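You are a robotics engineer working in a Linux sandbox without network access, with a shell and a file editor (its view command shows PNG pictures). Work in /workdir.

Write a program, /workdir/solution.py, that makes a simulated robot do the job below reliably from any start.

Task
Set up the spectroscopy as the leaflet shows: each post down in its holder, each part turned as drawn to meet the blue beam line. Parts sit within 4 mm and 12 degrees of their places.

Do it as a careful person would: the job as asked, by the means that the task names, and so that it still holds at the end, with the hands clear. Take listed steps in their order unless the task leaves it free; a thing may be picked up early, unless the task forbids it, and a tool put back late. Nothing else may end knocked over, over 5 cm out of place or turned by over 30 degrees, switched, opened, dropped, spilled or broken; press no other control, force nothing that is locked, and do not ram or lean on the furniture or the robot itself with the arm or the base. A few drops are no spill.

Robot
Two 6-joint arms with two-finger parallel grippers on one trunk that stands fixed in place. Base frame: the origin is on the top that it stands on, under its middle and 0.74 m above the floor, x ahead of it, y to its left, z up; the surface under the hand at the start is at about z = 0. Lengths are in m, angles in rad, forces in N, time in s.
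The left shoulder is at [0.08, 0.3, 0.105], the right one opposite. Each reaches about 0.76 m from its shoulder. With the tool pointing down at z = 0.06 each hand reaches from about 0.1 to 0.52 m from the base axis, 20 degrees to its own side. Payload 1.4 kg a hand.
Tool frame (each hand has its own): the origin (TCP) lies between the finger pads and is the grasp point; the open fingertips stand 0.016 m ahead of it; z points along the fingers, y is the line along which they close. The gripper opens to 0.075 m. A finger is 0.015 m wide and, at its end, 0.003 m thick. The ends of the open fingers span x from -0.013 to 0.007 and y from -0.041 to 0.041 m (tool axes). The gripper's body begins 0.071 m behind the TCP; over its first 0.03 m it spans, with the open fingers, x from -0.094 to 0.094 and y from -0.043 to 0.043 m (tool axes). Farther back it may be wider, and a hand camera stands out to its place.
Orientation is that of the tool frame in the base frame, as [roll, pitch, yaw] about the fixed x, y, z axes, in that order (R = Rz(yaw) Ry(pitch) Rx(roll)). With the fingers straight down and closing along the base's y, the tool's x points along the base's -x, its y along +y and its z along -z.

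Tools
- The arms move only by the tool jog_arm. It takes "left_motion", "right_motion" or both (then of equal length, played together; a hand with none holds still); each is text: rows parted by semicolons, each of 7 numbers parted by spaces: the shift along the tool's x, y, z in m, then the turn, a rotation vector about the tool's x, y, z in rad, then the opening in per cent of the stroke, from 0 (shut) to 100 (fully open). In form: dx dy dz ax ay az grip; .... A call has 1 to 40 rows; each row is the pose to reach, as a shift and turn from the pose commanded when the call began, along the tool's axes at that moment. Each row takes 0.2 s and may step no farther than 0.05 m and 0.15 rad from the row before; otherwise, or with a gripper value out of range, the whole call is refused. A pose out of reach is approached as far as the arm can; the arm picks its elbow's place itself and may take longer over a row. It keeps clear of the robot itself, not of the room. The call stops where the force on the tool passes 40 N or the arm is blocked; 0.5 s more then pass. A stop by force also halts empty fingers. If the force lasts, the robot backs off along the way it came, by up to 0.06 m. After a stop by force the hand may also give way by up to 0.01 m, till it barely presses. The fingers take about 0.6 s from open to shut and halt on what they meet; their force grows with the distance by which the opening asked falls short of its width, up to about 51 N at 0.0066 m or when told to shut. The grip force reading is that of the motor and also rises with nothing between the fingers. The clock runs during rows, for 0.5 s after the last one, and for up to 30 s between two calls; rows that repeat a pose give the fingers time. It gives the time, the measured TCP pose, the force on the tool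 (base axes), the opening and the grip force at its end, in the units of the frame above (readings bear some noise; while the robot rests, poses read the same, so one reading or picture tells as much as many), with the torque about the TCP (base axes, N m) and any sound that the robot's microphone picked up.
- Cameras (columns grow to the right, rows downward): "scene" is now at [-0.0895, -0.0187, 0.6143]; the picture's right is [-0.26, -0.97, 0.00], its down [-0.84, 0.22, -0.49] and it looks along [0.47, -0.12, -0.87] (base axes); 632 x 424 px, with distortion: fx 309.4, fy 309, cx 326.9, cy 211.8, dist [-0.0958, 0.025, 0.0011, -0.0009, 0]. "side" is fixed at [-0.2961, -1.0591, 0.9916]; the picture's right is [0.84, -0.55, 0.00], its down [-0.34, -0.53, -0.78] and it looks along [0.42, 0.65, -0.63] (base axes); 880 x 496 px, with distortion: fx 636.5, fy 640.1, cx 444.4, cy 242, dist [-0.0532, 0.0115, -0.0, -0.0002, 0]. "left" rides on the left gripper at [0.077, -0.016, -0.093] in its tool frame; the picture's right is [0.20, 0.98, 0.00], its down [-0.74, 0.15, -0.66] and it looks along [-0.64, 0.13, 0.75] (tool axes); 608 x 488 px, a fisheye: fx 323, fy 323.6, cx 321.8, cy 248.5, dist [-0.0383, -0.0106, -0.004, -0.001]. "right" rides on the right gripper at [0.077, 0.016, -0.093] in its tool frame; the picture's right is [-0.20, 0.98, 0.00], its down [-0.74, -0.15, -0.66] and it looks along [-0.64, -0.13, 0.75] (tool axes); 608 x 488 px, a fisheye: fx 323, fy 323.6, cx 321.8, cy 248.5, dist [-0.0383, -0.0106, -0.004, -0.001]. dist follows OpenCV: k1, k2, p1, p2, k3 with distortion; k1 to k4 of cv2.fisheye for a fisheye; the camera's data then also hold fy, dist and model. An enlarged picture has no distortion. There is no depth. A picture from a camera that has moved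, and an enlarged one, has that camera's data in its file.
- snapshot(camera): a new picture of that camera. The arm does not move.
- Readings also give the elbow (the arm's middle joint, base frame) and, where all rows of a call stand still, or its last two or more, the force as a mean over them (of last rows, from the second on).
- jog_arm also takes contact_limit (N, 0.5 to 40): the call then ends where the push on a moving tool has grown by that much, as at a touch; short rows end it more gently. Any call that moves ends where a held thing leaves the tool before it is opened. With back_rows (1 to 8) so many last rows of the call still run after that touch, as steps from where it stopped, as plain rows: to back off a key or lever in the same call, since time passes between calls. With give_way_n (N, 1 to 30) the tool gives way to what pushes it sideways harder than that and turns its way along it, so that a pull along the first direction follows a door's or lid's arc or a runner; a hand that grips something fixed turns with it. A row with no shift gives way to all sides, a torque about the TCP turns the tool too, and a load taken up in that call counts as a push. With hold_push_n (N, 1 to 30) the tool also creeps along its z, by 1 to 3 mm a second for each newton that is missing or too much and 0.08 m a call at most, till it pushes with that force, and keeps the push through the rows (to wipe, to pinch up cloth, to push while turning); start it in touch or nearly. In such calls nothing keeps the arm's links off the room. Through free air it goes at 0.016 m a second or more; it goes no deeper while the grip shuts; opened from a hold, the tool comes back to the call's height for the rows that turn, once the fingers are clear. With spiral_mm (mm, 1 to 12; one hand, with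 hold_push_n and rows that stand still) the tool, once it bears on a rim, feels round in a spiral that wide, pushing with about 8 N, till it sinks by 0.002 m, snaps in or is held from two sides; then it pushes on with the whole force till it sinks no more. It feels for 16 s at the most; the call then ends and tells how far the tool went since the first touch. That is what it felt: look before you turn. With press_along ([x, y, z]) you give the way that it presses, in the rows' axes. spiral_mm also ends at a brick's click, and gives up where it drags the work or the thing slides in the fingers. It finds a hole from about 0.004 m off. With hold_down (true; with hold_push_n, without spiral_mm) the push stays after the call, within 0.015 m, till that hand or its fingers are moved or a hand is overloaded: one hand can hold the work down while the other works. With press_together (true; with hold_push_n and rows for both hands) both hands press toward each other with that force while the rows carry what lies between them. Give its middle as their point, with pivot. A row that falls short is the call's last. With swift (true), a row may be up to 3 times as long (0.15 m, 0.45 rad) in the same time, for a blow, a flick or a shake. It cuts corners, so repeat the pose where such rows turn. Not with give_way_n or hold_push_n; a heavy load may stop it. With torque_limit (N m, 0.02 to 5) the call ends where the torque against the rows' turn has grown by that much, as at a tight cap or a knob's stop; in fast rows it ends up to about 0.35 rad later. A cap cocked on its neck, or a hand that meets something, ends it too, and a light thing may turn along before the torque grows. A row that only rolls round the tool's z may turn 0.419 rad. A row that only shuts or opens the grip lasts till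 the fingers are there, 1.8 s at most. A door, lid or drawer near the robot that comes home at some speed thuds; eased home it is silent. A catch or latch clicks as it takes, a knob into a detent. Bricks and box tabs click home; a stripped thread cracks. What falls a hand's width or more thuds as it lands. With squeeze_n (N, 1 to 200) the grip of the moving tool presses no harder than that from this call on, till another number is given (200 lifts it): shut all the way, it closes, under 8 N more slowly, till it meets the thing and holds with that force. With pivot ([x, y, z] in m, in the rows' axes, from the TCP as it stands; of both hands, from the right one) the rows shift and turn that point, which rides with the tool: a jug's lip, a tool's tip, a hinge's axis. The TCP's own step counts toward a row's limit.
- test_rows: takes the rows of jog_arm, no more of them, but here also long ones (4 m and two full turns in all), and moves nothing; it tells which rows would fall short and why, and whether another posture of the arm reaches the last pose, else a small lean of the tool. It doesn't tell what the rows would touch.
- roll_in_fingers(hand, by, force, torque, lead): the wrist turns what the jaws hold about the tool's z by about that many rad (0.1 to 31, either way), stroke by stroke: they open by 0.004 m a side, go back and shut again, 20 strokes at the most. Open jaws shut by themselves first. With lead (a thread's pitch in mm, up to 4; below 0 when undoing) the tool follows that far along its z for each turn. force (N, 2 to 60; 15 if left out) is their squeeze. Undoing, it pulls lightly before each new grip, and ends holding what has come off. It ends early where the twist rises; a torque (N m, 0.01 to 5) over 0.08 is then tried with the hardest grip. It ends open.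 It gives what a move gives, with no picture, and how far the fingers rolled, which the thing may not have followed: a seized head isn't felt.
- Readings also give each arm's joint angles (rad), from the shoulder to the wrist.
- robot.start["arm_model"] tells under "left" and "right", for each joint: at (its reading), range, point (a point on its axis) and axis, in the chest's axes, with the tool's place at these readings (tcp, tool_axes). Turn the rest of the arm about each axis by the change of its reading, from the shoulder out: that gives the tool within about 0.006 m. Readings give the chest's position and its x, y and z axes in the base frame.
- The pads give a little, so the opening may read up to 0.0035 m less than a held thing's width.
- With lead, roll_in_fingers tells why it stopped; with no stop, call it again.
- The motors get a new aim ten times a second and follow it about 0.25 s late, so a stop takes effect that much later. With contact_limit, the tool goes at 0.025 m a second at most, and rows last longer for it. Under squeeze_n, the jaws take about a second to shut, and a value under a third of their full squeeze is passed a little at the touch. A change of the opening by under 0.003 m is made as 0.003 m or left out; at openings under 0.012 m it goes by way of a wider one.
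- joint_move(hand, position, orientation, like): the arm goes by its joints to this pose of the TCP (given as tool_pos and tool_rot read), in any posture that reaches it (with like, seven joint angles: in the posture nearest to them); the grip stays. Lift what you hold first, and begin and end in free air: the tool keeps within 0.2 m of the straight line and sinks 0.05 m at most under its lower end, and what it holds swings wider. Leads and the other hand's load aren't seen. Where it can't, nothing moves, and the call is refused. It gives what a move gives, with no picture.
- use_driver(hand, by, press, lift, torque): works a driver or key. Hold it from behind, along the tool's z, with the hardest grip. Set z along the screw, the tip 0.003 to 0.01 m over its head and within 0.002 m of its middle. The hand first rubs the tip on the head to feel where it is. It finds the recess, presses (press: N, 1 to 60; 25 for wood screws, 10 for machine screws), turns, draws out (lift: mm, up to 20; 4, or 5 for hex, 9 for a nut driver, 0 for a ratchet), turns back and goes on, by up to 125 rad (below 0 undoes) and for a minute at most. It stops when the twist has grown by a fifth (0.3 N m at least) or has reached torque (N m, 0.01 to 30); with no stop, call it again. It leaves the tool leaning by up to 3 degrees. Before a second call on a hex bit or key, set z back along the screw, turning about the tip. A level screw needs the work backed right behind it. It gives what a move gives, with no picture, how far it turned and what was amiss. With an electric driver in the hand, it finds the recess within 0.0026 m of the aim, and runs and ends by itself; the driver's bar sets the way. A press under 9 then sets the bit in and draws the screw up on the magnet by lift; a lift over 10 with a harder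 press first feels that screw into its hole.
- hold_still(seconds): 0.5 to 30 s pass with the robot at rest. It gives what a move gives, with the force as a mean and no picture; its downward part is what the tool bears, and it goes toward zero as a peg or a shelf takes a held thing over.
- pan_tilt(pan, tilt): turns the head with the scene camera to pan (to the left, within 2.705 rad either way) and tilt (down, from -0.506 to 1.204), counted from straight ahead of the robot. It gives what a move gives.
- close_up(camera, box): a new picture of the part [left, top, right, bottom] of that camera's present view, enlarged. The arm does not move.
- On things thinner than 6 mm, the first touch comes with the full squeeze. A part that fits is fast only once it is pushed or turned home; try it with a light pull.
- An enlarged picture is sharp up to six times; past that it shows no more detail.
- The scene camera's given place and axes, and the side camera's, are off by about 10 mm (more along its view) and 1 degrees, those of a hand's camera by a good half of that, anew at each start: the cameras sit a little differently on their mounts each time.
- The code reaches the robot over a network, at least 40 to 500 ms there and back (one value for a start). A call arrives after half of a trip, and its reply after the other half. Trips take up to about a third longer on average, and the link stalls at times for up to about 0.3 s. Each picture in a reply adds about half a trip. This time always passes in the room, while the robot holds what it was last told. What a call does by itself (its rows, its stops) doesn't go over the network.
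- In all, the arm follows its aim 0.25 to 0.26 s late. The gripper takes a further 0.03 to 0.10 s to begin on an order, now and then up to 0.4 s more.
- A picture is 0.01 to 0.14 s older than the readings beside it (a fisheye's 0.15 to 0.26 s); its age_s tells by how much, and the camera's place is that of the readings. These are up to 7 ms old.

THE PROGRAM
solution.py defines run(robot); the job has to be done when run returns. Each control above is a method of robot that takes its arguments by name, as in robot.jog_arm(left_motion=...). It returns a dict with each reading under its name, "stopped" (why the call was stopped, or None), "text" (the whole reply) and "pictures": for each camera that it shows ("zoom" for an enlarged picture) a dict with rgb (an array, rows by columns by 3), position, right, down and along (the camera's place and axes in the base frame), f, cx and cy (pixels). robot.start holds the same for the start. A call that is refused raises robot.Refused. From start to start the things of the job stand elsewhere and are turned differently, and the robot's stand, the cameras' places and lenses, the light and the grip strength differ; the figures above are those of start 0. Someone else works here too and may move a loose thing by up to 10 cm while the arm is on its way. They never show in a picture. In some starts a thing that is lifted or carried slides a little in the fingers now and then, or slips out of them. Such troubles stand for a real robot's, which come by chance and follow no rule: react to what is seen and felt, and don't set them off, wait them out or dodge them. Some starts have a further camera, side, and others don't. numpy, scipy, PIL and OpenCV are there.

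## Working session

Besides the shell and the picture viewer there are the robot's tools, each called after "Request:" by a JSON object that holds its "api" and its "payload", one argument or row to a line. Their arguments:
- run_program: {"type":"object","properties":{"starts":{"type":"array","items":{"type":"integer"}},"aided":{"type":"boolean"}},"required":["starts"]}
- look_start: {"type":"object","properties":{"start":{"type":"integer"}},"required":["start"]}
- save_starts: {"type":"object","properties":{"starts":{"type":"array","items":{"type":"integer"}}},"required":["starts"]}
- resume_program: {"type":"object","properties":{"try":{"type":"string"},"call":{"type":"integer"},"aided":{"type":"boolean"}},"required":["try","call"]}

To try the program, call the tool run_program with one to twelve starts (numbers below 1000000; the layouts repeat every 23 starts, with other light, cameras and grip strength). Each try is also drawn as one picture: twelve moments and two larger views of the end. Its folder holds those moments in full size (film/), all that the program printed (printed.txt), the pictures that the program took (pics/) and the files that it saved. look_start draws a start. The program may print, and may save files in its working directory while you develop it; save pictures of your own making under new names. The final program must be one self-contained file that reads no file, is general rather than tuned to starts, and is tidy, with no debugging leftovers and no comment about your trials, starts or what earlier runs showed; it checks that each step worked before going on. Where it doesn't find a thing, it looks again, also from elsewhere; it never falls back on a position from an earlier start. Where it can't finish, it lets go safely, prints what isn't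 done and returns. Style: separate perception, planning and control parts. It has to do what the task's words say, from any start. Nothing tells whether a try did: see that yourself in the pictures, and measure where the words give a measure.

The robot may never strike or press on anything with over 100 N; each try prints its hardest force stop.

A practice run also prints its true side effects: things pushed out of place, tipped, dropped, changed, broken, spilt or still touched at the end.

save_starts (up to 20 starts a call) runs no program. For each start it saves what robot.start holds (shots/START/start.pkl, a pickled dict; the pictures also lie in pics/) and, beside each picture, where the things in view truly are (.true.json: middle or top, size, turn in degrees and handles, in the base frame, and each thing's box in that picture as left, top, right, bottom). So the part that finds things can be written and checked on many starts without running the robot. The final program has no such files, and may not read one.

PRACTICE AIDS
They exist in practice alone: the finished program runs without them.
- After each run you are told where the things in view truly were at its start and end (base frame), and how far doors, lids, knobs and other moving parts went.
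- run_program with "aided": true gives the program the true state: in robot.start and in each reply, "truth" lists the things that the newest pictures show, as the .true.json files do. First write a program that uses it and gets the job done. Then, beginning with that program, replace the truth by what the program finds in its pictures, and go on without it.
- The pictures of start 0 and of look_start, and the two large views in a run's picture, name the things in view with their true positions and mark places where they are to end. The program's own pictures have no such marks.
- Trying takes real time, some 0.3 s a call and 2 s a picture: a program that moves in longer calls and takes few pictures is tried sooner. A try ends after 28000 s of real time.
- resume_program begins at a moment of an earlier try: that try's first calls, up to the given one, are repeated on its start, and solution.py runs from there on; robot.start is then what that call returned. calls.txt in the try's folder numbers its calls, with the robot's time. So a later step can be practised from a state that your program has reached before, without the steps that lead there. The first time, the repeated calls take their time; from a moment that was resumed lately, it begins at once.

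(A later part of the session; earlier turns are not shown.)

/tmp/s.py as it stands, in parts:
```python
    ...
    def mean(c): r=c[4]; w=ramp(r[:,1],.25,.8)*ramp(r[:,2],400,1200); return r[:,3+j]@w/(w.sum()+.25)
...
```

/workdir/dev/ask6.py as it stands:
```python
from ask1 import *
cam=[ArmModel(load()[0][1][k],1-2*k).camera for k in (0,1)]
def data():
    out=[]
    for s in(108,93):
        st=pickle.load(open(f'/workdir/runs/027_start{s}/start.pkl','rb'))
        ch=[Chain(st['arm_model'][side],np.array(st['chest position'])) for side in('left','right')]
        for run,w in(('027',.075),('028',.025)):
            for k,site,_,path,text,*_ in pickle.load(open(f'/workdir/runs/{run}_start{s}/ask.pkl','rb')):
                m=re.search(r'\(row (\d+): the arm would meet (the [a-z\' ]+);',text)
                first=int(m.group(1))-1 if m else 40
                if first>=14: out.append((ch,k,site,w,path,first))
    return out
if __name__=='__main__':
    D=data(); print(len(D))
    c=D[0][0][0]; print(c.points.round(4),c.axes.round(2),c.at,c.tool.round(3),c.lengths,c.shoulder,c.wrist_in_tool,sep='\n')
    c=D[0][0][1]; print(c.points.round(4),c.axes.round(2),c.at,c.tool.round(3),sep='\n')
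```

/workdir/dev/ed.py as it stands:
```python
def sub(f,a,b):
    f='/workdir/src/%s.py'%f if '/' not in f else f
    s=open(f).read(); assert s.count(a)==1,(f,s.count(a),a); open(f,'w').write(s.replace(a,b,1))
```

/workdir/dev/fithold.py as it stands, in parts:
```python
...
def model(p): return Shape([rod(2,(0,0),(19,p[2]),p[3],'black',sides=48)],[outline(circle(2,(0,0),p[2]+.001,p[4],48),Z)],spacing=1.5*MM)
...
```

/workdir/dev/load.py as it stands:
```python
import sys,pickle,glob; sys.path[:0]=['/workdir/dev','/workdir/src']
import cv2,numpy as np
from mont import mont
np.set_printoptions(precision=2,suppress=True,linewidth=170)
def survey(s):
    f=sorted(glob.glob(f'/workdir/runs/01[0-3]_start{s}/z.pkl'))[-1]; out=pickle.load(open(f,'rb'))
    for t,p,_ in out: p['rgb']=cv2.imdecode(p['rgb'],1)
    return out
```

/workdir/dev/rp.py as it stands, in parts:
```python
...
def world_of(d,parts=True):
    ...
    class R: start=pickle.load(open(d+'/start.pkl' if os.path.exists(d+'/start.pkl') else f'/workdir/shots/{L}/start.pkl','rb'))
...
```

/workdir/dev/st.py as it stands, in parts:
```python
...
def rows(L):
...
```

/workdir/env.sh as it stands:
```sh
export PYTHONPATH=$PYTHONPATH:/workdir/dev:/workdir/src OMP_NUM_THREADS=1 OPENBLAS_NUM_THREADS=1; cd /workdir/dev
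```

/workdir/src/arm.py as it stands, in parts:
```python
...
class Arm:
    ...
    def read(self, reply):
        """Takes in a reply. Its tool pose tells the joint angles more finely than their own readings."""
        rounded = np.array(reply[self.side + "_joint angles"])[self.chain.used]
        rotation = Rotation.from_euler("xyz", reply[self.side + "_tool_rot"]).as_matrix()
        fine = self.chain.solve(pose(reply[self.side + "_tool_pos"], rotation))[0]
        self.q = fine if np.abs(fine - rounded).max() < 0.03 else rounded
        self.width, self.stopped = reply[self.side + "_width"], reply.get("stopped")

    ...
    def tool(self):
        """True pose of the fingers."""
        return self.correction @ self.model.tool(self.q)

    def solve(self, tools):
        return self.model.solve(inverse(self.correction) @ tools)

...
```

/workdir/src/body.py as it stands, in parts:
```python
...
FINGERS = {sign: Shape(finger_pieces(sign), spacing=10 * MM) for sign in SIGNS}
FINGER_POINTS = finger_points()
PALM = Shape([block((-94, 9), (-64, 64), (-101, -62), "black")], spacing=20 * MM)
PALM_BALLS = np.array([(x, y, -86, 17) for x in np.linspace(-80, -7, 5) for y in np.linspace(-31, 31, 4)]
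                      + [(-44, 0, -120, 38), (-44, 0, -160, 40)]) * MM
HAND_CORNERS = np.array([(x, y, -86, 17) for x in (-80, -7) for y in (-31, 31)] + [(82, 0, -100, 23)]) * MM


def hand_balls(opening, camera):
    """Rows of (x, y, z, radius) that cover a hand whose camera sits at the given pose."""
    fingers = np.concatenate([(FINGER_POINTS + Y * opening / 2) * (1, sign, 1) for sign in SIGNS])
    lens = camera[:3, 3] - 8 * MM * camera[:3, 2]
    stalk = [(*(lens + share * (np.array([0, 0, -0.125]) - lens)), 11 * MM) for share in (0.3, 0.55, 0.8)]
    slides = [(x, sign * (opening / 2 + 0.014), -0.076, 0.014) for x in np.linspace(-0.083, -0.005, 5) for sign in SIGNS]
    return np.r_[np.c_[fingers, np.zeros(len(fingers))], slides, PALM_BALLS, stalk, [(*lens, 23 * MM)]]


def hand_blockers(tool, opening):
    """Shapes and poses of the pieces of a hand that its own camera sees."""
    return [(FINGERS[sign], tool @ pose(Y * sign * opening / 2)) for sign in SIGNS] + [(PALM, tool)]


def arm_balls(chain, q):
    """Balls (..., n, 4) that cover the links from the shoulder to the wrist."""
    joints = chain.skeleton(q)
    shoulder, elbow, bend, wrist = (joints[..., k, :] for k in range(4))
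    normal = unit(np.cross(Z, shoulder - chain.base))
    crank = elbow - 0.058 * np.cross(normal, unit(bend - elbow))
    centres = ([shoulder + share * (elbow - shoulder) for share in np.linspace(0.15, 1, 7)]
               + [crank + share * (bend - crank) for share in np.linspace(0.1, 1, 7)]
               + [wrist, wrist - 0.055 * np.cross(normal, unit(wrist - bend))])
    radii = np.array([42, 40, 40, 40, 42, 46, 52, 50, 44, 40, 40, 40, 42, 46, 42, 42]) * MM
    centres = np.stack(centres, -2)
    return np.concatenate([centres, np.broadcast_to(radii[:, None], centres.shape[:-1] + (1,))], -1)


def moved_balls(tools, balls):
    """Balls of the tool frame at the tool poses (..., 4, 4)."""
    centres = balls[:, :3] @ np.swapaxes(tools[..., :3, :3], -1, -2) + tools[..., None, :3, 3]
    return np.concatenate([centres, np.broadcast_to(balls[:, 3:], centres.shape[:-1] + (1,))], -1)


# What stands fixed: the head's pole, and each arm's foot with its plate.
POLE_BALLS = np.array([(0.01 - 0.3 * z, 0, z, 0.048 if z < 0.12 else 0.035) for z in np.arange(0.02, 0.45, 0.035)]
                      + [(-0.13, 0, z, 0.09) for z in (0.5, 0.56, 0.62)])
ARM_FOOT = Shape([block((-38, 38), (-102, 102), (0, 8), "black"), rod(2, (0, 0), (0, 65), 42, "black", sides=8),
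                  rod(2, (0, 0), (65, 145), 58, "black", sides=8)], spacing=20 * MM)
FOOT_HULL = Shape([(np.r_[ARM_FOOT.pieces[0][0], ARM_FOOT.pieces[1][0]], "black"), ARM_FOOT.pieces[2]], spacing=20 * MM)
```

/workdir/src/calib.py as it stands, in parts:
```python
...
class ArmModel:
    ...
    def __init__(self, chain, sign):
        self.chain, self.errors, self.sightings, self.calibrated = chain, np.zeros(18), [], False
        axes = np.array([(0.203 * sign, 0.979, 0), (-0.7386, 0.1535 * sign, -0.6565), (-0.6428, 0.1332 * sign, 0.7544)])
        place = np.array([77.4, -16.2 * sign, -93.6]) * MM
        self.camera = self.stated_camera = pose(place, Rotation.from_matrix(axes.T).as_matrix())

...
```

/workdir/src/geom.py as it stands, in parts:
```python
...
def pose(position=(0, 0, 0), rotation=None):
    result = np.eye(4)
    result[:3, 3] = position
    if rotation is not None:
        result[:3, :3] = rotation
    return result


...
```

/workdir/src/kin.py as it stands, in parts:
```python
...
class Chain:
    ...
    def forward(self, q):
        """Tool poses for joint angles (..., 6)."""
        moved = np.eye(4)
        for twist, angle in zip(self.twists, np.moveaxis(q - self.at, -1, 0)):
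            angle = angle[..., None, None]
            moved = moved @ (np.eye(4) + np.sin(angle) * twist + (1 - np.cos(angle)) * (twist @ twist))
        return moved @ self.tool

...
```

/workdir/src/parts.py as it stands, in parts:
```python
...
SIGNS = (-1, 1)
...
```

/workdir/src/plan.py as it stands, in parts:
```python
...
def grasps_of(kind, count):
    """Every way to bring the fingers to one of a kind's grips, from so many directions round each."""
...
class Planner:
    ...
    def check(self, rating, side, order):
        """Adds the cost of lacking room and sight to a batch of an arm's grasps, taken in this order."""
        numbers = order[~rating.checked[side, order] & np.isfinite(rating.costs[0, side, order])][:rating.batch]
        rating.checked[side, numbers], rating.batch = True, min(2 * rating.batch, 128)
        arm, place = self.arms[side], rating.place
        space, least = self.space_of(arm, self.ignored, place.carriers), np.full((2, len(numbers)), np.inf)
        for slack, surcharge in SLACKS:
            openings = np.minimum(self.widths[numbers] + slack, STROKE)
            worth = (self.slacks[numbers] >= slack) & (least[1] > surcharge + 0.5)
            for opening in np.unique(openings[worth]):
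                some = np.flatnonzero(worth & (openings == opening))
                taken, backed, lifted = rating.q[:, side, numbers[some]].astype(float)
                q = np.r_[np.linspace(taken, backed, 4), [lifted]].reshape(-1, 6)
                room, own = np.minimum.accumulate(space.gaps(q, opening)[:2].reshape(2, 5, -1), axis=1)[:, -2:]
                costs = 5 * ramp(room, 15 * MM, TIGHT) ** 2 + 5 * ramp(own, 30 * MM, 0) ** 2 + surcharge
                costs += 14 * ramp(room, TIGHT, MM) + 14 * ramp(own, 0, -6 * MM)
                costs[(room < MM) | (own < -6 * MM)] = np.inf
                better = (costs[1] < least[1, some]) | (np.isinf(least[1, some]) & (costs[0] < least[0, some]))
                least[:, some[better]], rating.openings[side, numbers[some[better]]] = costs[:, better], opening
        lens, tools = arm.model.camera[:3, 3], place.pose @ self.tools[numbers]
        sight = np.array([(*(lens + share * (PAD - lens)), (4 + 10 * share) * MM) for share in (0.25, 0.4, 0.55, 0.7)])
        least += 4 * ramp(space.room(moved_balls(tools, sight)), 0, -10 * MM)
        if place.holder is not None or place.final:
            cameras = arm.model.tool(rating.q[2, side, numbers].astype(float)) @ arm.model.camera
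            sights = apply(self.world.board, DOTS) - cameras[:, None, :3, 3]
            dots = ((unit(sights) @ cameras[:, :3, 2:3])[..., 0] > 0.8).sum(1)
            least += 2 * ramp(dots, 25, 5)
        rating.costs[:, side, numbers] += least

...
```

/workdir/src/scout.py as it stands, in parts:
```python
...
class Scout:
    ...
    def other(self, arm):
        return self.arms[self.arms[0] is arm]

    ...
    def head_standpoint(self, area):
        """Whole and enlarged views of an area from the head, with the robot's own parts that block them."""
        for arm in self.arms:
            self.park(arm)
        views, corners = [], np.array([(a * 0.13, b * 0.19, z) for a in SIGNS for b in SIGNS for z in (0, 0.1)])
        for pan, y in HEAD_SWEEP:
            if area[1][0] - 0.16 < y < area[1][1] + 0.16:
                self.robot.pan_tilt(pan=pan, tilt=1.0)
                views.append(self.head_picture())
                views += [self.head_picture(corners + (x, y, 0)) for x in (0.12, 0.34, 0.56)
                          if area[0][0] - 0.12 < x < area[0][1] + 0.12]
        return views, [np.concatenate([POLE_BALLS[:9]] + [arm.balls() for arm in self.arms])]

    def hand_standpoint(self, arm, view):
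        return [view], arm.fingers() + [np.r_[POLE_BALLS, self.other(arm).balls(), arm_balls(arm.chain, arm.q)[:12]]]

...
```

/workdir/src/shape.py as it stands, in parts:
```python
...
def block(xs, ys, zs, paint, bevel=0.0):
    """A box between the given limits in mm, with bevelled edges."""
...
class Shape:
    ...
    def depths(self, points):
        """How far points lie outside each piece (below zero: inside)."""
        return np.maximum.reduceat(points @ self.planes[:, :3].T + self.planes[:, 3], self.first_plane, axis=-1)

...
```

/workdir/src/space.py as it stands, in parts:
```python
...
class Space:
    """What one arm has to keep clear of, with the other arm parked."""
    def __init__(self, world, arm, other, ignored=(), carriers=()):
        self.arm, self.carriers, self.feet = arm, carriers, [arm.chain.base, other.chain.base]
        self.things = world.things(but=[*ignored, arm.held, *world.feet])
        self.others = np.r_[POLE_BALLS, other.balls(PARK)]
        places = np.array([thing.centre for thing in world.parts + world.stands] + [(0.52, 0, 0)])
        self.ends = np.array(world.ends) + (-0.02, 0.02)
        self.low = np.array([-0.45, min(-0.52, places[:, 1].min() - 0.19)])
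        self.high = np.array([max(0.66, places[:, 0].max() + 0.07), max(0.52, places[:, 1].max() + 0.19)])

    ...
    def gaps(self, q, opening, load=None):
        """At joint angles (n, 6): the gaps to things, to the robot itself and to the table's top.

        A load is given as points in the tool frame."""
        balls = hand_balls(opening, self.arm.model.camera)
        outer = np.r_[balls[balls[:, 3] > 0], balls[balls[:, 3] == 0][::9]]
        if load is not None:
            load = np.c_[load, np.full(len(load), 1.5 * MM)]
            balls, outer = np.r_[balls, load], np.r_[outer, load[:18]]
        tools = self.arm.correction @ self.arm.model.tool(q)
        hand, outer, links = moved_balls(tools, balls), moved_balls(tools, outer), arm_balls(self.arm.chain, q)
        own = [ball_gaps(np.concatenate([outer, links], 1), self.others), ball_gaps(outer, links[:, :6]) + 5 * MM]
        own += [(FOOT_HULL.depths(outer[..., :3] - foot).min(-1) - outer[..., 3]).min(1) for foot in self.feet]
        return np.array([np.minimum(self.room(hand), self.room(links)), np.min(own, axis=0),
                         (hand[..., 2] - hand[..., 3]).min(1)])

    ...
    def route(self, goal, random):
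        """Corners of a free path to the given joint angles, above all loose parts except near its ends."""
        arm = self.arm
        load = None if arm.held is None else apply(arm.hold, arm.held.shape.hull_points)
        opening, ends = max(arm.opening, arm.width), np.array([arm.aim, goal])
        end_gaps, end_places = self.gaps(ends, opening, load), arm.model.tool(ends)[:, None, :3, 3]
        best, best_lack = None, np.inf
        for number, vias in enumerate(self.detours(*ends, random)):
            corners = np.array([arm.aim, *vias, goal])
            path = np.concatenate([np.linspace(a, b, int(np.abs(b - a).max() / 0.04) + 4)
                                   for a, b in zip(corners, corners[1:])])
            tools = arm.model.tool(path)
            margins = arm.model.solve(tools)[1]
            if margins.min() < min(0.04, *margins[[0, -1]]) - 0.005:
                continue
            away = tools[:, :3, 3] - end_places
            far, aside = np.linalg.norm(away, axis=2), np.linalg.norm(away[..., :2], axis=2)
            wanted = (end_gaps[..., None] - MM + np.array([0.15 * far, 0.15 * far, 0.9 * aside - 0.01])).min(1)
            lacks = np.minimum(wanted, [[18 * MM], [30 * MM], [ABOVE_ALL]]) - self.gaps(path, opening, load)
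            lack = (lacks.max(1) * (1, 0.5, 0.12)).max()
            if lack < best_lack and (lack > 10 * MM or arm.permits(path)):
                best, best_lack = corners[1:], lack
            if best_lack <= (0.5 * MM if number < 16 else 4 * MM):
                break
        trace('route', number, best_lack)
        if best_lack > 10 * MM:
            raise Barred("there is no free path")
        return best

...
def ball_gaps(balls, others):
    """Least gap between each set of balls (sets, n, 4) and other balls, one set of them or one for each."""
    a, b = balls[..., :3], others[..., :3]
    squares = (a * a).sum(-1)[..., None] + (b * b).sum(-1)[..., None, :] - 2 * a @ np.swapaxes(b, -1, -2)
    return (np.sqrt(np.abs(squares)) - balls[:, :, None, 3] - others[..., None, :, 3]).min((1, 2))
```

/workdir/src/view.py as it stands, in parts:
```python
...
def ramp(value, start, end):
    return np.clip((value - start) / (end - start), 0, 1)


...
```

```bash
. /workdir/env.sh; cat ../src/job.py ../src/goals.py
```

```text
from hands import *
#--
# ======================================================================
# The job
# ======================================================================

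TRIES_PER_STEP = 16
EASY, HARD = 13.0, 26.0


def distance_to(points, point):
    """Distance from a point to the nearest of the points, seen from above."""
    return np.linalg.norm((np.array(points) - point)[:, :2], axis=1).min()


class Job:
    def __init__(self, robot):
        self.scout = Scout(robot)
        self.world, self.arms, self.hands = self.scout.world, self.scout.arms, Hands(self.scout)
        self.accepted, self.awkward, self.shunned, self.tries = set(), set(), [], dict.fromkeys(STEPS, 0)

    def is_done(self, name):
        """Whether a step is met. Once it was, or after many tries, the task's own limits are enough."""
        lenient = name in self.accepted or self.tries[name] > TRIES_PER_STEP // 3
        return part_of(self.world, name, 1.5 if lenient else 1.0) is not None

    def planner(self, part, ignored=()):
        shunned = [entry for kind, *entry in self.shunned if kind is part.kind]
        grasps = grasps_of(part.kind, 72 if part.kind in self.awkward else 24)
        return Planner(self.world, self.arms, self.scout.space, part, grasps, shunned, ignored)

    def spare_parts(self, name):
        """The parts that no other step has taken."""
        taken = [part_of(self.world, other, 1.5) for other in STEPS if other != name]
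        return [part for part in self.world.parts if part not in taken]

    def plan(self, name):
        """The cost of a step, the part to take for it, and that part's transfers.

        A kind of part that proves awkward is given a finer choice of grasps from then on."""
        parts = [part for part in self.spare_parts(name) if part.kind is STEPS[name][0]]
        goals, best = goals_of(self.world, name), (np.inf, None, [])
        planners = [self.planner(part) for part in [part for part in parts if part.held] or parts]
        for thorough, planner in [(thorough, planner) for thorough in (False, True) for planner in planners]:
            if not thorough or best[0] > EASY:
                cost, transfers = planner.plan(goals, thorough)
                best = min(best, (cost, planner.part, transfers), key=lambda plan: plan[0])
        trace('plan', name, best)
        if best[0] > HARD and parts and STEPS[name][0] not in self.awkward:
            self.awkward.add(STEPS[name][0])
            return self.plan(name)
        return best

    def plan_aside(self, part, points):
        """A plan for leaving a part somewhere else, well away from the points."""
        planner = self.planner(part)
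        places = [place for place in planner.spare_places() if distance_to(points, place.pose[:3, 3]) > 0.15]
        transfers = planner.leave(places)
        return sum(transfer.cost for transfer in transfers) if transfers else np.inf, part, transfers

    def plan_room(self, name):
        """A plan for moving aside a part that is in the way of a step, a loose one if that will do."""
        spare, goals = self.spare_parts(name), goals_of(self.world, name)
        for others in (spare, self.world.parts):
            for part in (part for part in spare if part.kind is STEPS[name][0]):
                ends = [part.centre, goals[0].pose[:3, 3]]
                near = sorted((other for other in others if other is not part and other not in goals[0].carriers
                               and distance_to(ends, other.centre) < 0.14),
                              key=lambda other: distance_to(ends, other.centre))[:4]
                for group in [[other] for other in near] + [near[:count] for count in range(2, len(near) + 1)]:
                    for other in group if self.planner(part, group).plan(goals, True)[1] else ():
                        if (plan := self.plan_aside(other, ends))[2]:
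                            trace('plan', 'room for ' + name, plan)
                            return plan
        return np.inf, None, []

    def forestall(self):
        """Moves aside, while there is room, any part that those set up before it would hem in."""
        world, seats = self.world, [holder.centre for holder in self.world.holders]
        for part in [part for part in world.parts if distance_to(seats, part.centre) < 0.14]:
            last = max(number for number, step in enumerate(STEPS.values()) if step[0] is part.kind)
            world.foreseen = [Thing(kind.shape, goals_of(world, name)[0].pose)
                              for name, (kind, _, _) in list(STEPS.items())[:last] if kind.has_post]
            later, world.foreseen = self.planner(part).cost_of_picking(), []
            if later > 7 and part in world.parts:
                cost, _, transfers = self.plan_aside(part, seats)
                trace('plan', 'early %s, later %.1f, now' % (part.kind.name, later), (cost, part, transfers))
                if later > cost + 3:
                    self.attempt(part, transfers[0])
                    self.set_down()

    def attempt(self, part, transfer):
        """Makes a transfer, and puts right what is known of the table if it fails."""
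        try:
            self.hands.carry_out(part, transfer)
        except Trouble as trouble:
            print(trouble)
            arm = transfer.arm
            tool = transfer.target.pose @ inverse(arm.hold) if arm.held else part.pose @ transfer.grasp.tool
            self.shunned.append((part.kind, arm, tool, trouble.cost))
            if isinstance(trouble, Lost):
                self.scout.find_again(trouble.part)
            if isinstance(trouble, BoardInDoubt):
                self.scout.find_board_again()

    def set_down(self):
        """Frees the hands: what they hold goes back to where it came from, or to any free place."""
        for arm in self.arms:
            for _ in range(5):
                if arm.held:
                    planner, source = self.planner(arm.held), self.hands.source
                    blindly = Transfer(arm, arm.grasp, None, source, [arm.hold_width + 10 * MM] * 2)
                    self.attempt(arm.held, (planner.leave([source] + planner.spare_places()) or [blindly])[0])

    def do_step(self, name, limit):
        """Works at a step for as long as there is a plan for it that costs less than the limit."""
        failures, self.scout.board_confirmed = 0, False
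        while not self.is_done(name) and goals_of(self.world, name) and self.tries[name] < TRIES_PER_STEP:
            cost, part, transfers = self.plan(name)
            holding = any(arm.held for arm in self.arms)
            if not transfers and not holding and limit == np.inf:
                cost, part, transfers = self.plan_room(name)
            if not holding and not cost < limit:
                break
            self.tries[name] += 1
            if transfers:
                self.attempt(part, transfers[0])
            failures = failures + 1 if any(arm.held for arm in self.arms) else 0
            if failures > 3 or not transfers or part.kind is not STEPS[name][0]:
                self.set_down()
        self.set_down()
        if self.is_done(name):
            self.accepted.add(name)

    def do_stage(self, names):
        """Does the steps of one of the leaflet's pictures. A hard one waits till the others have made room."""
        for limit, doubting in ((EASY + 6, False), (100.0, True), (np.inf, False), (np.inf, True), (np.inf, False)):
            for name in names:
                try:
                    self.do_step(name, limit)
                    if doubting and not self.is_done(name) and goals_of(self.world, name):
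                        self.scout.look_again([part for part in self.spare_parts(name) if part.kind is STEPS[name][0]],
                                              limit == np.inf)
                        self.do_step(name, limit)
                except Trouble as trouble:
                    print(trouble)
                    self.tries[name] += 1

    def run(self):
        self.scout.survey()
        self.forestall()
        for _ in range(3):
            for names in STAGES:
                self.do_stage(names)
            self.scout.review()
            if all(map(self.is_done, STEPS)):
                break

    def finish(self):
        """Lets go of everything and takes the hands clear."""
        if self.world.plate:
            self.set_down()
        for arm in self.arms:
            self.scout.park(arm)


def run(robot):
    job = Job(robot)
    for phase in (job.run, job.finish):
        try:
            phase()
        except Exception as error:
            trace('error')
            print(f"Could not go on: {error}")
    undone = [name for name in STEPS if job.world.plate is None or not job.is_done(name)]
    print("Not done: " + ", ".join(undone) if undone else "All parts are set up.")
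from plan import *
#--
# ======================================================================
# Planning, part 3: what the leaflet asks for
# ======================================================================

def nearest_twin(part, wanted):
    """Among the poses that look the same as a part's, the one nearest to a wanted pose."""
    where = min((part.pose @ twin for twin in part.kind.symmetries), key=lambda p: gap(p, wanted)[1])
    if part.kind.name == "cell":
        roll = turn_vector(inverse(where) @ wanted)[0]
        where = where @ turned_about(np.eye(4), part.shape.middle, turn(X * roll))
    return where


def misfit(part, goal):
    """How far a part is from a goal, as a share of what is aimed at, which is well inside the task's limits."""
    error = pose_error(nearest_twin(part, goal), goal, part.shape.middle)
    return max(np.linalg.norm(error[:2]) / (3 * MM), error[2] / (3 * MM), -error[2] / (6 * MM),
               np.linalg.norm(error[3:]) / 0.1)


def goals_of(world, name):
    """The places that meet a step of the leaflet; none, while the part that bears them is not set up."""
    kind, seat, degrees = STEPS[name]
    if kind.has_post:
        number = int(np.argmin(np.linalg.norm(HOLDERS - np.array(seat) * MM, axis=1)))
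        return [Place(in_holder(world, number, np.radians(degrees)) @ twin, holder=number, final=True)
                for twin in kind.symmetries]
    carriers = [part_of(world, other, 2.0) for other in seat[1:]]
    if not all(carriers):
        return []
    period = 2 * np.pi / carriers[0].kind.fold
    drawn = heading(world.board) + np.radians(degrees) - heading(carriers[0].pose)
    where = carriers[0].pose @ pose(Z * seat[0] * MM, turn(Z * period * round(drawn / period)))
    where[2, 3] = HOLDER_FLOOR + seat[0] * MM
    return [Place(where @ twin, carriers=carriers, final=True) for twin in kind.symmetries]


def part_of(world, name, tolerance):
    """The part that meets a step of the leaflet, or None."""
    return next((part for goal in goals_of(world, name)[:1] for part in world.parts
                 if part.kind is STEPS[name][0] and not part.held and misfit(part, goal.pose) < tolerance), None)
```

```bash
. /workdir/env.sh; cat > e1.py <<'E'
from ed import sub
sub('body','''PALM = Shape([block((-94, 9), (-64, 64), (-101, -62), "black")], spacing=20 * MM)
''','')
sub('body','''HAND_CORNERS = np.array([(x, y, -86, 17) for x in (-80, -7) for y in (-31, 31)] + [(82, 0, -100, 23)]) * MM''',
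'''HAND_CORNERS = np.array([(x, y, -61, 14) for x in (-82, -5) for y in (-20, 20)] + [(82, 0, -100, 23)]) * MM''')
sub('body','''    slides = [(x, sign * (opening / 2 + 0.014), -0.076, 0.014) for x in np.linspace(-0.083, -0.005, 5) for sign in SIGNS]
    return np.r_[np.c_[fingers, np.zeros(len(fingers))], slides,''','''    roots = [(x, sign * (opening / 2 + 0.014), -0.062, 0.013) for x in np.linspace(-0.082, -0.005, 5) for sign in SIGNS]
    return np.r_[np.c_[fingers, np.zeros(len(fingers))], roots,''')
sub('body','''def hand_blockers(tool, opening):
    """Shapes and poses of the pieces of a hand that its own camera sees."""
    return [(FINGERS[sign], tool @ pose(Y * sign * opening / 2)) for sign in SIGNS] + [(PALM, tool)]
''','''def guard_balls(opening, sign):
    """The balls of the left (1) or the right (-1) hand that the robot keeps clear of its own body."""
    finger = FINGER_GUARD + (0, opening / 2, 0, 0)
    return np.r_[HAND_GUARD * (1, sign, 1, 1), finger, finger * (1, -1, 1, 1)]
''')
sub('body','''for share in np.linspace(0.15, 1, 7)]
               + [crank''','''for share in np.linspace(0, 1, 8)]
               + [crank''')
sub('body','np.array([42, 40, 40, 40, 42, 46, 52, 50,','np.array([45, 44, 35, 36, 41, 46, 46, 52, 50,')
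s=open('/workdir/src/body.py').read(); s=s[:s.index('# What stands fixed')]
s+='''# What stands fixed: the head's pole, and each arm's foot with its plate.
POLE_BALLS = np.array([(-1, 0, 24, 52), (0, 0, 80, 31)] + [(25 - 0.31 * z, 0, z, 22) for z in range(115, 440, 35)]
                      + [(-130, 0, z, 90) for z in (500, 560, 620)]) * MM
FOOT_BALLS = np.array([(-4, 0, 32, 45), (6, 0, 97, 56)] + [(x, y * sign, 43, radius) for sign in SIGNS for x, y, radius
                       in ((21, 90, 16), (-17, 88, 20), (3, 98, 16), (28, 70, 17))]) * MM
ARM_FOOT = Shape([block((-38, 38), (-102, 102), (0, 8), "black"), rod(2, (0, 0), (0, 65), 42, "black", sides=8),
                  rod(2, (0, 0), (65, 145), 58, "black", sides=8)], spacing=20 * MM)
'''
s=s.replace('''

def hand_balls(''','''
HAND_GUARD = np.array([(-77, -23, -74, 21), (-78, 11, -87, 23), (-44, -22, -85, 15), (-36, 25, -86, 18),
                       (-12, -24, -78, 15), (-10, 27, -77, 18), (-46, 0, -121, 29), (-46, 0, -150, 29),
                       (86, -19, -109, 16), (45, -13, -99, 15)]) * MM
FINGER_GUARD = np.array([(5, 1, 13, 3), (-8, 0, 10, 6), (0, 1, -10, 9), (-25, 5, -16, 9), (0, 8, -31, 10),
                         (-83, 14, -61, 15), (-51, 1, -59, 26), (-1, 16, -58, 11)]) * MM


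def hand_balls(''').replace("* MM\n\nHAND_GUARD","* MM\nHAND_GUARD")
open('/workdir/src/body.py','w').write(s)
sub('scout','POLE_BALLS[:9]','POLE_BALLS[:8]')
sub('scout','arm_balls(arm.chain, arm.q)[:12]','arm_balls(arm.chain, arm.q)[:13]')
sub('calib','self.chain, self.errors, self.sightings, self.calibrated = chain, np.zeros(18), [], False','self.chain, self.sign, self.errors, self.sightings, self.calibrated = chain, sign, np.zeros(18), [], False')
sub('space','''        self.arm, self.carriers, self.feet = arm, carriers, [arm.chain.base, other.chain.base]
''','''        self.arm, self.carriers = arm, carriers
''')
sub('space','''        self.others = np.r_[POLE_BALLS, other.balls(PARK)]
''','''        feet = [FOOT_BALLS + (*one.chain.base, 0) for one in (arm, other)]
        self.own_foot, self.others = feet[0], np.r_[POLE_BALLS, feet[1], other.balls(PARK)]
''')
sub('space','''        balls = hand_balls(opening, self.arm.model.camera)
        outer = np.r_[balls[balls[:, 3] > 0], balls[balls[:, 3] == 0][::9]]
        if load is not None:
            load = np.c_[load, np.full(len(load), 1.5 * MM)]
            balls, outer = np.r_[balls, load], np.r_[outer, load[:18]]
        tools = self.arm.correction @ self.arm.model.tool(q)
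        hand, outer, links = moved_balls(tools, balls), moved_balls(tools, outer), arm_balls(self.arm.chain, q)
        own = [ball_gaps(np.concatenate([outer, links], 1), self.others), ball_gaps(outer, links[:, :6]) + 5 * MM]
        own += [(FOOT_HULL.depths(outer[..., :3] - foot).min(-1) - outer[..., 3]).min(1) for foot in self.feet]
''','''        arm = self.arm
        balls, guard = hand_balls(opening, arm.model.camera), guard_balls(opening, arm.model.sign)
        if load is not None:
            load = np.c_[load, np.full(len(load), 1.5 * MM)]
            balls, guard = np.r_[balls, load], np.r_[guard, load[:18]]
        hand, links = moved_balls(arm.correction @ arm.model.tool(q), balls), arm_balls(arm.chain, q)
        guard = moved_balls(arm.chain.forward(q), guard)
        own = [ball_gaps(np.concatenate([guard, links], 1), self.others), ball_gaps(guard, self.own_foot),
               ball_gaps(guard, links[:, :8])]
''')
sub('plan','''5 * ramp(own, 30 * MM, 0) ** 2 + surcharge
                costs += 14 * ramp(room, TIGHT, MM) + 14 * ramp(own, 0, -6 * MM)
                costs[(room < MM) | (own < -6 * MM)] = np.inf''','''5 * ramp(own, 25 * MM, 4 * MM) ** 2 + surcharge
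                costs += 14 * ramp(room, TIGHT, MM) + 14 * ramp(own, 4 * MM, -MM)
                costs[(room < MM) | (own < -MM)] = np.inf''')
E
python e1.py; cat > ask10.py <<'E'
from ask6 import *
from rp import *
arms,W=world_of('/workdir/runs/025_start108'); D=data(); R={}
for ch,k,site,w,path,first in D:
    if first==40: continue
    for a,c in zip(arms,ch): a.chain=a.model.chain=c; a.model.errors[:]=0
    sp=Space(W,arms[k],arms[1-k]); sp.things=[]
    R.setdefault((site,w),[]).append(sp.gaps(path[first-1:first+1],w)[1].mean()*1e3)
for k in sorted(R): print(k,len(R[k]),np.percentile(R[k],[0,1,5,50,95,99,100]).round(1))
E
python ask10.py; WHY=1 PL=1 python t8.py 16 | tail -32
```

```text
(0, 0.025) 524 [-9.6 -5.7 -4.2  0.   3.4  5.4  6.6]
(0, 0.075) 716 [-8.7 -6.4 -4.1 -0.1  3.8  6.   9.1]
(1, 0.025) 642 [-13.9  -6.7  -4.1   0.9   5.2   6.6   7.8]
(1, 0.075) 811 [-11.6  -7.3  -4.1   0.6   4.9   6.3   8.6]
(2, 0.025) 138 [-17.2 -14.  -10.7  -0.6   4.4   6.6   7.8]
(2, 0.075) 279 [-17.2 -12.7  -5.   -0.3   4.3   5.7   6.3]
L 16 seed 0 transfers 20 13s  cell* wave* mirr* mirr crad cube mirr* mirr mirr* mirr dete* dete cube cell iris* iris wave coll jack* jack
   PLAN early cell, later 17.1, now 5.1 L w25/41 lean 29/30 table
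   PLAN early waveplate, later 11.7, now 8.5 L w12/20 lean 14/15 table
   PLAN end mirror 11.2 L w50/66 lean 0/0 table, L w50/66 lean 45/45 goal
   PLAN end mirror 6.2 L w50/66 lean 45/45 goal
   PLAN cradle 3.4 L w36/52 lean 14/15 goal
   PLAN cube table 3.4 L w32/48 lean 15/15 goal
   PLAN back mirror 12.7 L w50/66 lean 14/15 table, R w50/66 lean 45/45 goal
   PLAN back mirror 6.2 R w50/66 lean 45/45 goal
   PLAN front mirror 18.2 L w40/56 lean 30/30 table, R w50/66 lean 30/60 goal
   PLAN front mirror 10.6 R w50/66 lean 30/60 goal
   PLAN detector 11.6 R w27/43 lean 29/30 H5, R~ w36/52 lean 30/30 goal
   PLAN detector 4.8 R~ w36/52 lean 30/30 goal
   PLAN cube 4.4 R w20/36 lean 14/15 goal
   PLAN cell 4.2 R w25/41 lean 15/15 goal
   PLAN iris 14.4 R w34/50 lean 44/45 H6, L~ w10/26 lean 30/30 goal
   PLAN iris 4.4 L~ w10/26 lean 30/30 goal
   PLAN waveplate 5.5 L w15/31 lean 15/15 goal
   PLAN collimator 10.1 L w11/27 lean 15/15 goal
   PLAN jacket 12.3 R w53/69 lean 28/30 table, R w35/51 lean 15/15 goal
   PLAN jacket 4.1 R w35/51 lean 15/15 goal
```

```bash
. /workdir/env.sh; cat ../runs/025_start108/printed.txt | head -30; grep -n "PLAN.*waveplate" ../runs/025_start108/log.txt | head -20; n=$(grep -n "PLAN.*waveplate" ../runs/025_start108/log.txt | head -1 | cut -d: -f1); sed -n "$n,+22p" ../runs/025_start108/log.txt | cut -c1-200; cat rp.py | head -40
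```

```text
the arm would come too near the robot at the waveplate
the arm would come too near the robot at the waveplate
the arm would come too near the robot at the waveplate
the arm would come too near the robot at the waveplate
the arm would come too near the robot at the waveplate
the arm would come too near the robot at the waveplate
the arm would come too near the robot at the waveplate
the arm would come too near the robot at the waveplate
the arm would come too near the robot at the waveplate
the arm would come too near the robot at the waveplate
the arm would come too near the robot at the waveplate
the arm would come too near the robot at the waveplate
the arm would come too near the robot at the waveplate
the arm would come too near the robot at the waveplate
the arm would come too near the robot at the waveplate
the arm would come too near the robot at the waveplate
Not done: waveplate
627:[1297 1251] PLAN waveplate 10.6 L w12/28/28 lean 30/30 goal
634:[1306 1264] PLAN waveplate 16.8 L w12/28/28 lean 0/0 goal
640:[1311 1270] PLAN waveplate 18.0 L w12/28/28 lean 45/45 goal
646:[1317 1277] PLAN waveplate 25.2 L w12/28/28 lean 15/15 goal
753:[1546 1484] PLAN waveplate 25.2 L w12/28/28 lean 15/15 goal
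761:[1559 1502] PLAN waveplate 27.6 L w12/28/28 lean 15/15 goal
762:[1560 1502] PLAN waveplate 24.5 L w12/28/28 lean 4/5 goal
769:[1571 1517] PLAN waveplate 25.0 L w12/28/28 lean 55/55 goal
777:[1582 1530] PLAN waveplate 31.1 L w12/28/28 lean 5/5 goal
783:[1590 1538] PLAN waveplate 32.2 L w12/28/28 lean 15/15 goal
790:[1601 1552] PLAN waveplate 33.2 L w12/28/28 lean 55/55 goal
798:[1611 1566] PLAN waveplate 38.0 L w12/28/28 lean 4/5 goal
806:[1623 1580] PLAN waveplate 39.1 L w12/28/28 lean 4/5 goal
813:[1633 1594] PLAN waveplate 41.4 L w12/28/28 lean 55/55 goal
819:[1641 1602] PLAN waveplate 44.6 L w12/28/28 lean 15/15 goal
827:[1652 1616] PLAN waveplate 44.8 L w12/28/28 lean 29/30 goal
834:[1663 1629] PLAN waveplate 45.3 L w12/28/28 lean 15/15 goal
840:[1672 1638] PLAN waveplate 50.1 L w12/28/28 lean 5/5 goal
[1297 1251] PLAN waveplate 10.6 L w12/28/28 lean 30/30 goal
[1302 1260]    mv l 30 d 190.7 err [-1.4 -1.   0.8] [-0.5  0.   0.1] F [ 0.5 -1.8 -0.9] w 29.1   
[1304 1264]    mv l 18 d 63.7 err [-0.9  1.1  0.7] [-0.  -0.1 -0.1] F [0.1 1.4 0.5] w 29.1   
[1305 1264]   registered [-0.   1.6  0.1] 1
[1305 1264]   update waveplate 0.51 sight 0.97 [0. 0. 0.] [-0.1  0.4  0.6] at [133.5 365.4  48. ] v093_waveplate
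[1306 1264]    refused (row 4: the arm would meet the robot's body; short by 0.007 m and 0.0 rad; no clear postur
[1306 1264] PRINT the arm would come too near the robot at the waveplate
[1306 1264] PLAN waveplate 16.8 L w12/28/28 lean 0/0 goal
[1309 1270]    mv l 16 d 40.5 err [ 0.6 -1.2 -0.6] [ 0.1  0.1 -0.1] F [-0.5  1.4 -1.1] w 29.1   
[1310 1270]   registered [0.1 0.2 1.2] 1
[1310 1270]   update waveplate 0.54 sight 0.99 [0. 0. 0.] [0.3 0.1 0.1] at [133.5 365.4  48. ] v094_waveplate
[1311 1270]    refused (row 3: the arm would meet the robot's body; short by 0.011 m and 0.0 rad; no clear postur
[1311 1270] PRINT the arm would come too near the robot at the waveplate
[1311 1270] PLAN waveplate 18.0 L w12/28/28 lean 45/45 goal
[1315 1277]    mv l 19 d 58.3 err [-0.3  1.2 -0.1] [-0.2 -0.1 -0. ] F [-0.1 -0.1 -0.9] w 29.1   
[1316 1277]   registered [-0.2  1.3 -0.5] 1
[1316 1277]   update waveplate 0.54 sight 0.98 [0. 0. 0.] [-0.   0.2  0.1] at [133.5 365.4  48. ] v095_waveplate
[1316 1277]    refused (row 3: the arm would meet the robot's body; short by 0.008 m and 0.0 rad; no clear postur
[1316 1277] PRINT the arm would come too near the robot at the waveplate
[1317 1277] PLAN waveplate 25.2 L w12/28/28 lean 15/15 goal
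[1317 1277] PLAN collimator 7.3 L w11/27/27 lean 15/15 goal
[1320 1277]    route 21 lack 3.7
[1323 1288]    mv l 30 d 261.4 err [ 1.1 -0.   0.9] [ 0.2 -0.3  0.3] F [0.3 0.2 0.8] w 29.1   
"""replay of saved surveys"""
from load import *
from goals import *
import time,os,json
from truth import truth
OLD=[0.0]
def unpack(p):
    v=View.__new__(View); v.__dict__.update(p); v.rgb=cv2.imdecode(p['rgb'],1); v.open,v.openings=np.full(v.rgb.shape[:2],255,np.uint8),0; v.pose=shifted(v.pose,-Z*OLD[0]); return v
def sp(x): return [unpack(v) for v in x[0]],[b if not isinstance(b,tuple) else Thing(FINGERS[b[0]],shifted(b[1],-Z*OLD[0]),halo=1.2*MM) for b in x[1]]
def folder(L):
    c=[f for f in glob.glob('/workdir/runs/0*_start*/standpoints.pkl') if int(f.split('start')[1].split('/')[0])%23==L]
    return os.path.dirname(sorted(c)[-1]) if c else None
def world_of(d,parts=True):
    w=pickle.load(open(d+'/world0.pkl','rb')); W=World([np.array([.06,.3,0]),np.array([.06,-.3,0])]); L=int(d.split('start')[1])%23
    class R: start=pickle.load(open(d+'/start.pkl' if os.path.exists(d+'/start.pkl') else f'/workdir/shots/{L}/start.pkl','rb'))
    R.start['pictures']=pickle.load(open(f'/workdir/shots/{L}/start.pkl','rb'))['pictures']
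    arms=[Arm(R,h) for h in('left','right')]; W=World([a.chain.base for a in arms])
    for a,(e,c) in zip(arms,w['models']): a.model.errors,a.model.camera=e,c; a.q=a.aim=PARK.copy()
    W.put_board(w['board']); W.stands=[Thing(STANDS[i],p) for i,p in w['stands']]; W.leaflet=[Thing(LEAFLET,p) for p in w['leaflet']]
    if parts: W.parts=[Thing(KINDS[n].shape,p,KINDS[n]) for n,p in w['parts']]; W.trodden=[p.centre[:2] for p in W.parts]
    return arms,W
def standpoints(d): OLD[0]=.002*(int(d.split('/')[-1][:3])<24); return [sp(x) for x in pickle.load(open(d+'/standpoints.pkl','rb'))]
def extras(d): return [(a,p,[sp(x) for x in xs]) for a,p,xs in pickle.load(open(d+'/extra.pkl','rb'))] if os.path.exists(d+'/extra.pkl') else []
def kind_of(o): n=o['name']; return 'stand' if 'stand' in n or 'rest' in n else 'cube table' if 'table' in n else n.split()[-1]
def compare(W,L):
    T=[o for o in truth(L) if kind_of(o) in KINDS or kind_of(o)=='stand']; out=[]; mine=[(p.kind.name,p.centre) for p in W.parts]+[('stand',s.centre) for s in W.stands]
    for n,c in mine:
        o=min([o for o in T if kind_of(o)==n],key=lambda o:np.linalg.norm(c-o['centre']),default=None)
        if o is not None and np.linalg.norm(c-o['centre'])<.02: T.remove(o)
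        else: out.append('EXTRA %s %s'%(n,np.round(c*1e3)))
    return out+['MISSED %s %s'%(o['name'],np.round(np.array(o['centre'])*1e3)) for o in T]+['no leaflet']*(not W.leaflet)
if __name__=='__main__':
    import resource
    for L in map(int,sys.argv[1:]):
        d=folder(L); t=time.process_time(); arms,W=world_of(d); print(L,d[-11:],'was',compare(W,L)); W.parts=[]; S=standpoints(d)
        find_fixtures(W,S[0][0],S[0][1][0]); find_missing(W,S[:1],S[:1],0,W.area)
        H=[h for th in (0,1) for h in find_missing(W,S[:1],S[:13],th,W.area)]; print('   hints',[(p.kind.name,round(float(s),2),np.round(p.centre*1e3).tolist()) for s,p in sorted(H,key=lambda h:-h[0]) if p.kind in dict(missing_kinds(W))][:3])
        print('   now',compare(W,L),'%.0fs'%(time.process_time()-t),resource.getrusage(0).ru_maxrss//1024,'MB',flush=True)
```

```bash
. /workdir/env.sh; cat > x11.py <<'E'
from rp import *
arms,W=world_of('/workdir/runs/025_start108')
p=[p for p in W.parts if p.kind.name=='waveplate'][0]; print(p.centre)
for cnt in(24,72):
  G=grasps_of(p.kind,cnt); T=p.pose@np.array([g.tool for g in G]); w=np.array([g.width for g in G])
  for a in arms:
    q,m=a.model.solve(np.array([T,T@pose(-Z*BACK),pose(Z*.03)@T])); sp=Space(W,a,arms[a is arms[0]],[p]); rows=[]
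    for n in np.flatnonzero((m[0]>.03)):
        g=sp.gaps(q[:,n],w[n]+.008)[:2]*1e3; rows.append((min(g[:,[0,2]].min(),300*m[2,n]),n,g))
    print(cnt,a.side)
    for s,n,g in sorted(rows,key=lambda r:-r[0])[:5]: print('  ',n,int(w[n]*1e3),G[n].cost,T[n,:3,2].round(1),m[:,n].round(2),q[0,n].round(2).tolist(),g.round().tolist())
E
python x11.py
```

```text
[0.13 0.37 0.05]
24 left
   387 12 3.4 [-0.3  0.4 -0.9] [0.26 0.1  0.12] [0.31, -0.19, 2.5, 1.27, 1.9, -0.67] [[9.0, 25.0, 25.0], [10.0, 22.0, 17.0]]
   386 12 2.5 [-0.3  0.4 -0.9] [0.25 0.11 0.13] [0.29, -0.2, 2.51, 1.26, 1.9, -0.69] [[10.0, 25.0, 25.0], [9.0, 21.0, 16.0]]
   389 12 3.4 [-0.1  0.2 -1. ] [0.2  0.11 0.14] [0.12, -0.46, 2.53, 1.27, 1.77, -0.91] [[25.0, 25.0, 25.0], [6.0, 17.0, 16.0]]
   388 12 2.5 [-0.1  0.2 -1. ] [0.2  0.13 0.15] [0.11, -0.46, 2.54, 1.25, 1.77, -0.92] [[25.0, 25.0, 25.0], [5.0, 16.0, 14.0]]
   305 15 0.5 [ 0. -0. -1.] [ 0.13 -0.01  0.02] [-1.03, -0.61, 2.38, 1.41, 1.58, 1.07] [[25.0, 25.0, 25.0], [8.0, 18.0, 17.0]]
24 right
   77 15 3.0 [-0.5  0.8 -0.3] [0.55 0.65 0.47] [1.26, 0.96, 1.04, -0.0, 0.74, -0.34] [[-2.0, -21.0, 8.0], [18.0, 28.0, 23.0]]
   76 15 0.9 [-0.5  0.8 -0.3] [0.53 0.66 0.46] [1.26, 0.97, 1.02, -0.0, 0.74, -0.34] [[-4.0, -19.0, 11.0], [17.0, 27.0, 21.0]]
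   247 15 3.5 [-0.5  0.8 -0.3] [0.61 0.64 0.54] [1.24, 0.93, 1.1, -0.04, 0.72, -0.35] [[-6.0, -20.0, -2.0], [19.0, 31.0, 25.0]]
   337 15 3.5 [-0.5  0.8 -0.3] [0.49 0.67 0.42] [1.27, 0.99, 0.99, 0.0, 0.75, -0.33] [[-6.0, -15.0, 7.0], [16.0, 26.0, 19.0]]
   75 15 0.0 [-0.5  0.8 -0.3] [0.52 0.66 0.44] [1.27, 0.98, 1.01, -0.0, 0.75, -0.34] [[-7.0, -17.0, 9.0], [17.0, 27.0, 19.0]]
72 left
   1121 12 3.4 [-0.3  0.4 -0.9] [0.26 0.1  0.12] [0.31, -0.19, 2.5, 1.27, 1.9, -0.67] [[9.0, 25.0, 25.0], [10.0, 22.0, 17.0]]
   1120 12 2.5 [-0.3  0.4 -0.9] [0.25 0.11 0.13] [0.29, -0.2, 2.51, 1.26, 1.9, -0.69] [[10.0, 25.0, 25.0], [9.0, 21.0, 16.0]]
   1119 12 3.4 [-0.3  0.5 -0.8] [0.25 0.1  0.11] [0.35, -0.1, 2.48, 1.28, 1.93, -0.61] [[9.0, 25.0, 25.0], [12.0, 24.0, 18.0]]
   1123 12 3.4 [-0.2  0.3 -0.9] [0.24 0.11 0.12] [0.26, -0.29, 2.51, 1.27, 1.86, -0.74] [[11.0, 25.0, 25.0], [8.0, 20.0, 17.0]]
   1118 12 2.5 [-0.3  0.5 -0.8] [0.27 0.11 0.12] [0.34, -0.1, 2.5, 1.27, 1.93, -0.62] [[8.0, 25.0, 17.0], [11.0, 23.0, 17.0]]
72 right
   217 15 0.9 [-0.5  0.8 -0.4] [0.38 0.56 0.27] [1.27, 1.01, 0.87, 0.23, 0.78, -0.42] [[7.0, -15.0, 11.0], [17.0, 27.0, 22.0]]
   966 15 3.5 [-0.5  0.8 -0.4] [0.33 0.53 0.21] [1.28, 1.04, 0.82, 0.24, 0.79, -0.41] [[5.0, -14.0, 14.0], [15.0, 25.0, 19.0]]
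   218 15 3.0 [-0.5  0.8 -0.4] [0.39 0.57 0.28] [1.27, 0.99, 0.88, 0.23, 0.78, -0.42] [[5.0, -12.0, 11.0], [18.0, 28.0, 24.0]]
   216 15 0.0 [-0.5  0.8 -0.4] [0.36 0.55 0.25] [1.28, 1.02, 0.85, 0.23, 0.78, -0.42] [[4.0, -16.0, 11.0], [16.0, 26.0, 20.0]]
   965 15 1.4 [-0.5  0.8 -0.4] [0.31 0.52 0.19] [1.29, 1.05, 0.8, 0.24, 0.79, -0.41] [[3.0, -14.0, 13.0], [14.0, 25.0, 18.0]]
```

```bash
. /workdir/env.sh; for s in 110 107 93 103 112 117 137; do echo == $s; grep -n "PRINT" ../runs/025_start$s/log.txt | cut -c1-120 | uniq -f3 -c; done; cat lg.sh; grep -n "PLAN\|review" ../runs/025_start110/log.txt | cut -c1-140
```

```text
== 110
      1 732:[1485 1369] PRINT All parts are set up.
== 107
      1 584:[1101  958] PRINT the mirror did not go in
      1 782:[1425 1276] PRINT the fingers did not close on the cell as they should
      1 919:[1641 1486] PRINT the fingers did not close on the collimator as they should
      1 923:[1645 1488] PRINT the collimator is not where it was
      1 1203:[2241 2147] PRINT All parts are set up.
== 93
      1 226:[ 425  380] PRINT the fingers did not close on the mirror as they should
      1 231:[ 434  388] PRINT the mirror lies differently than planned for
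      1 457:[ 797  731] PRINT the hand was held up on its way to the cell
      6 465:[ 808  746] PRINT the arm would come too near the robot at the cell
      1 838:[1465 1356] PRINT All parts are set up.
== 103
      1 255:[ 509  441] PRINT the breadboard is not seen where it was
      1 280:[ 570  483] PRINT the mirror is not where it was
      1 798:[1505 1348] PRINT All parts are set up.
== 112
      1 670:[1269 1138] PRINT All parts are set up.
== 117
      1 665:[1177 1033] PRINT All parts are set up.
== 137
      1 722:[1470 1370] PRINT All parts are set up.
#!/bin/bash
# lg.sh run from-pattern lines : log without moves
grep -v " mv \|cand\|calshot\|dots\|registered\|holders" /workdir/runs/$1/log.txt | grep -A ${3:-30} -m1 "$2" | cut -c1-${W:-150}
96:[ 202  206] PLAN end mirror 9.4 L w50/66/66 lean 44/45 goal
137:[ 285  286] PLAN cradle 10.0 L w36/52/52 lean 46/46 goal
173:[ 357  354] PLAN cube table 4.1 L w32/48/48 lean 14/15 goal
208:[ 425  416] PLAN back mirror 17.0 R w44/60/60 lean 0/0 table, L w50/66/66 lean 45/45 H3, L~ w44/60/60 lean 15/15 goal
240:[ 496  487] PLAN back mirror 11.2 L w50/66/66 lean 45/45 H3, L~ w44/60/60 lean 15/15 goal
313:[ 647  625] PLAN back mirror 4.8 L~ w44/60/60 lean 14/15 goal
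333:[ 680  661] PLAN front mirror 20.5 L w12/28/28 lean 30/30 table, R w50/66/66 lean 30/60 H4, L~ w44/60/60 lean 15/15 goal
334:[ 680  661] PLAN detector 7.8 L w27/43/43 lean 14/15 H5, L~ w36/52/52 lean 15/15 goal
369:[ 769  718] PLAN detector 2.7 L~ w36/52/52 lean 14/15 goal
389:[ 807  754] PLAN cube 5.8 L w20/36/36 lean 29/30 goal
426:[ 869  812] PLAN cell 4.1 L w25/41/41 lean 15/15 goal
463:[ 941  878] PLAN front mirror 19.6 L w12/28/28 lean 30/30 table, R w50/66/66 lean 45/45 H4, L~ w44/60/60 lean 15/15 goal
495:[1007  941] PLAN front mirror 9.2 R w50/66/66 lean 44/45 H4, L~ w44/60/60 lean 15/15 goal
533:[1091 1018] PLAN front mirror 2.9 L~ w44/60/60 lean 15/15 goal
555:[1135 1061] PLAN iris 3.5 L w10/26/26 lean 14/15 goal
603:[1230 1142] PLAN waveplate 6.3 L w15/31/31 lean 15/15 goal
639:[1305 1209] PLAN collimator 4.3 L w34/50/50 lean 0/0 goal
670:[1363 1265] PLAN jacket inf 
671:[1365 1265] PLAN jacket 24.1 L w53/69/61 lean 26/24 goal
672:[1368 1265] PLAN jacket 24.1 L w53/69/61 lean 26/24 goal
718:[1479 1363]   review cube table 0.53 w1.9 [ 0.2 -0.2 -0. ] [ 0.2 -0.2  0. ]
719:[1480 1363]   review detector 0.52 w3.8 [-0.2  0.2  0.8] [ 0.2 -0.2  0.3]
720:[1480 1363]   review collimator 0.40 w2.0 [0.1 0.3 1. ] [-0.2 -0.3 -0.6]
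721:[1480 1363]   review cell 0.11 w0.1 [0. 0. 0.] [0. 0. 0.]
722:[1480 1363]   review jacket 0.57 w2.4 [0.3 0.3 0.2] [ 0.5 -0.1  0.1]
723:[1480 1363]   review iris 0.46 w3.3 [-0.4 -0.4  0.1] [ 0.  -0.1 -1.9]
725:[1480 1363]   review cube 0.36 w2.8 [ 0.3 -0.4  2.1] [-0.5 -0.   0.1]
726:[1480 1363]   review mirror 0.38 w1.4 [ 0.1  0.  -0.6] [-0.3  0.5  0.4]
727:[1481 1363]   review waveplate 0.53 w2.9 [ 0.1  0.3 -0.4] [ 0.7 -0.2 -1.1]
728:[1481 1363]   review cradle 0.27 w1.5 [0. 0. 0.] [0. 0. 0.]
729:[1481 1363]   review mirror 0.34 w1.7 [ 0.3 -0.2 -0.1] [ 0.1 -0.1  0.1]
730:[1481 1363]   review mirror 0.25 w0.6 [-0.3 -0.1  0.2] [ 0.   0.1 -6.3]
```

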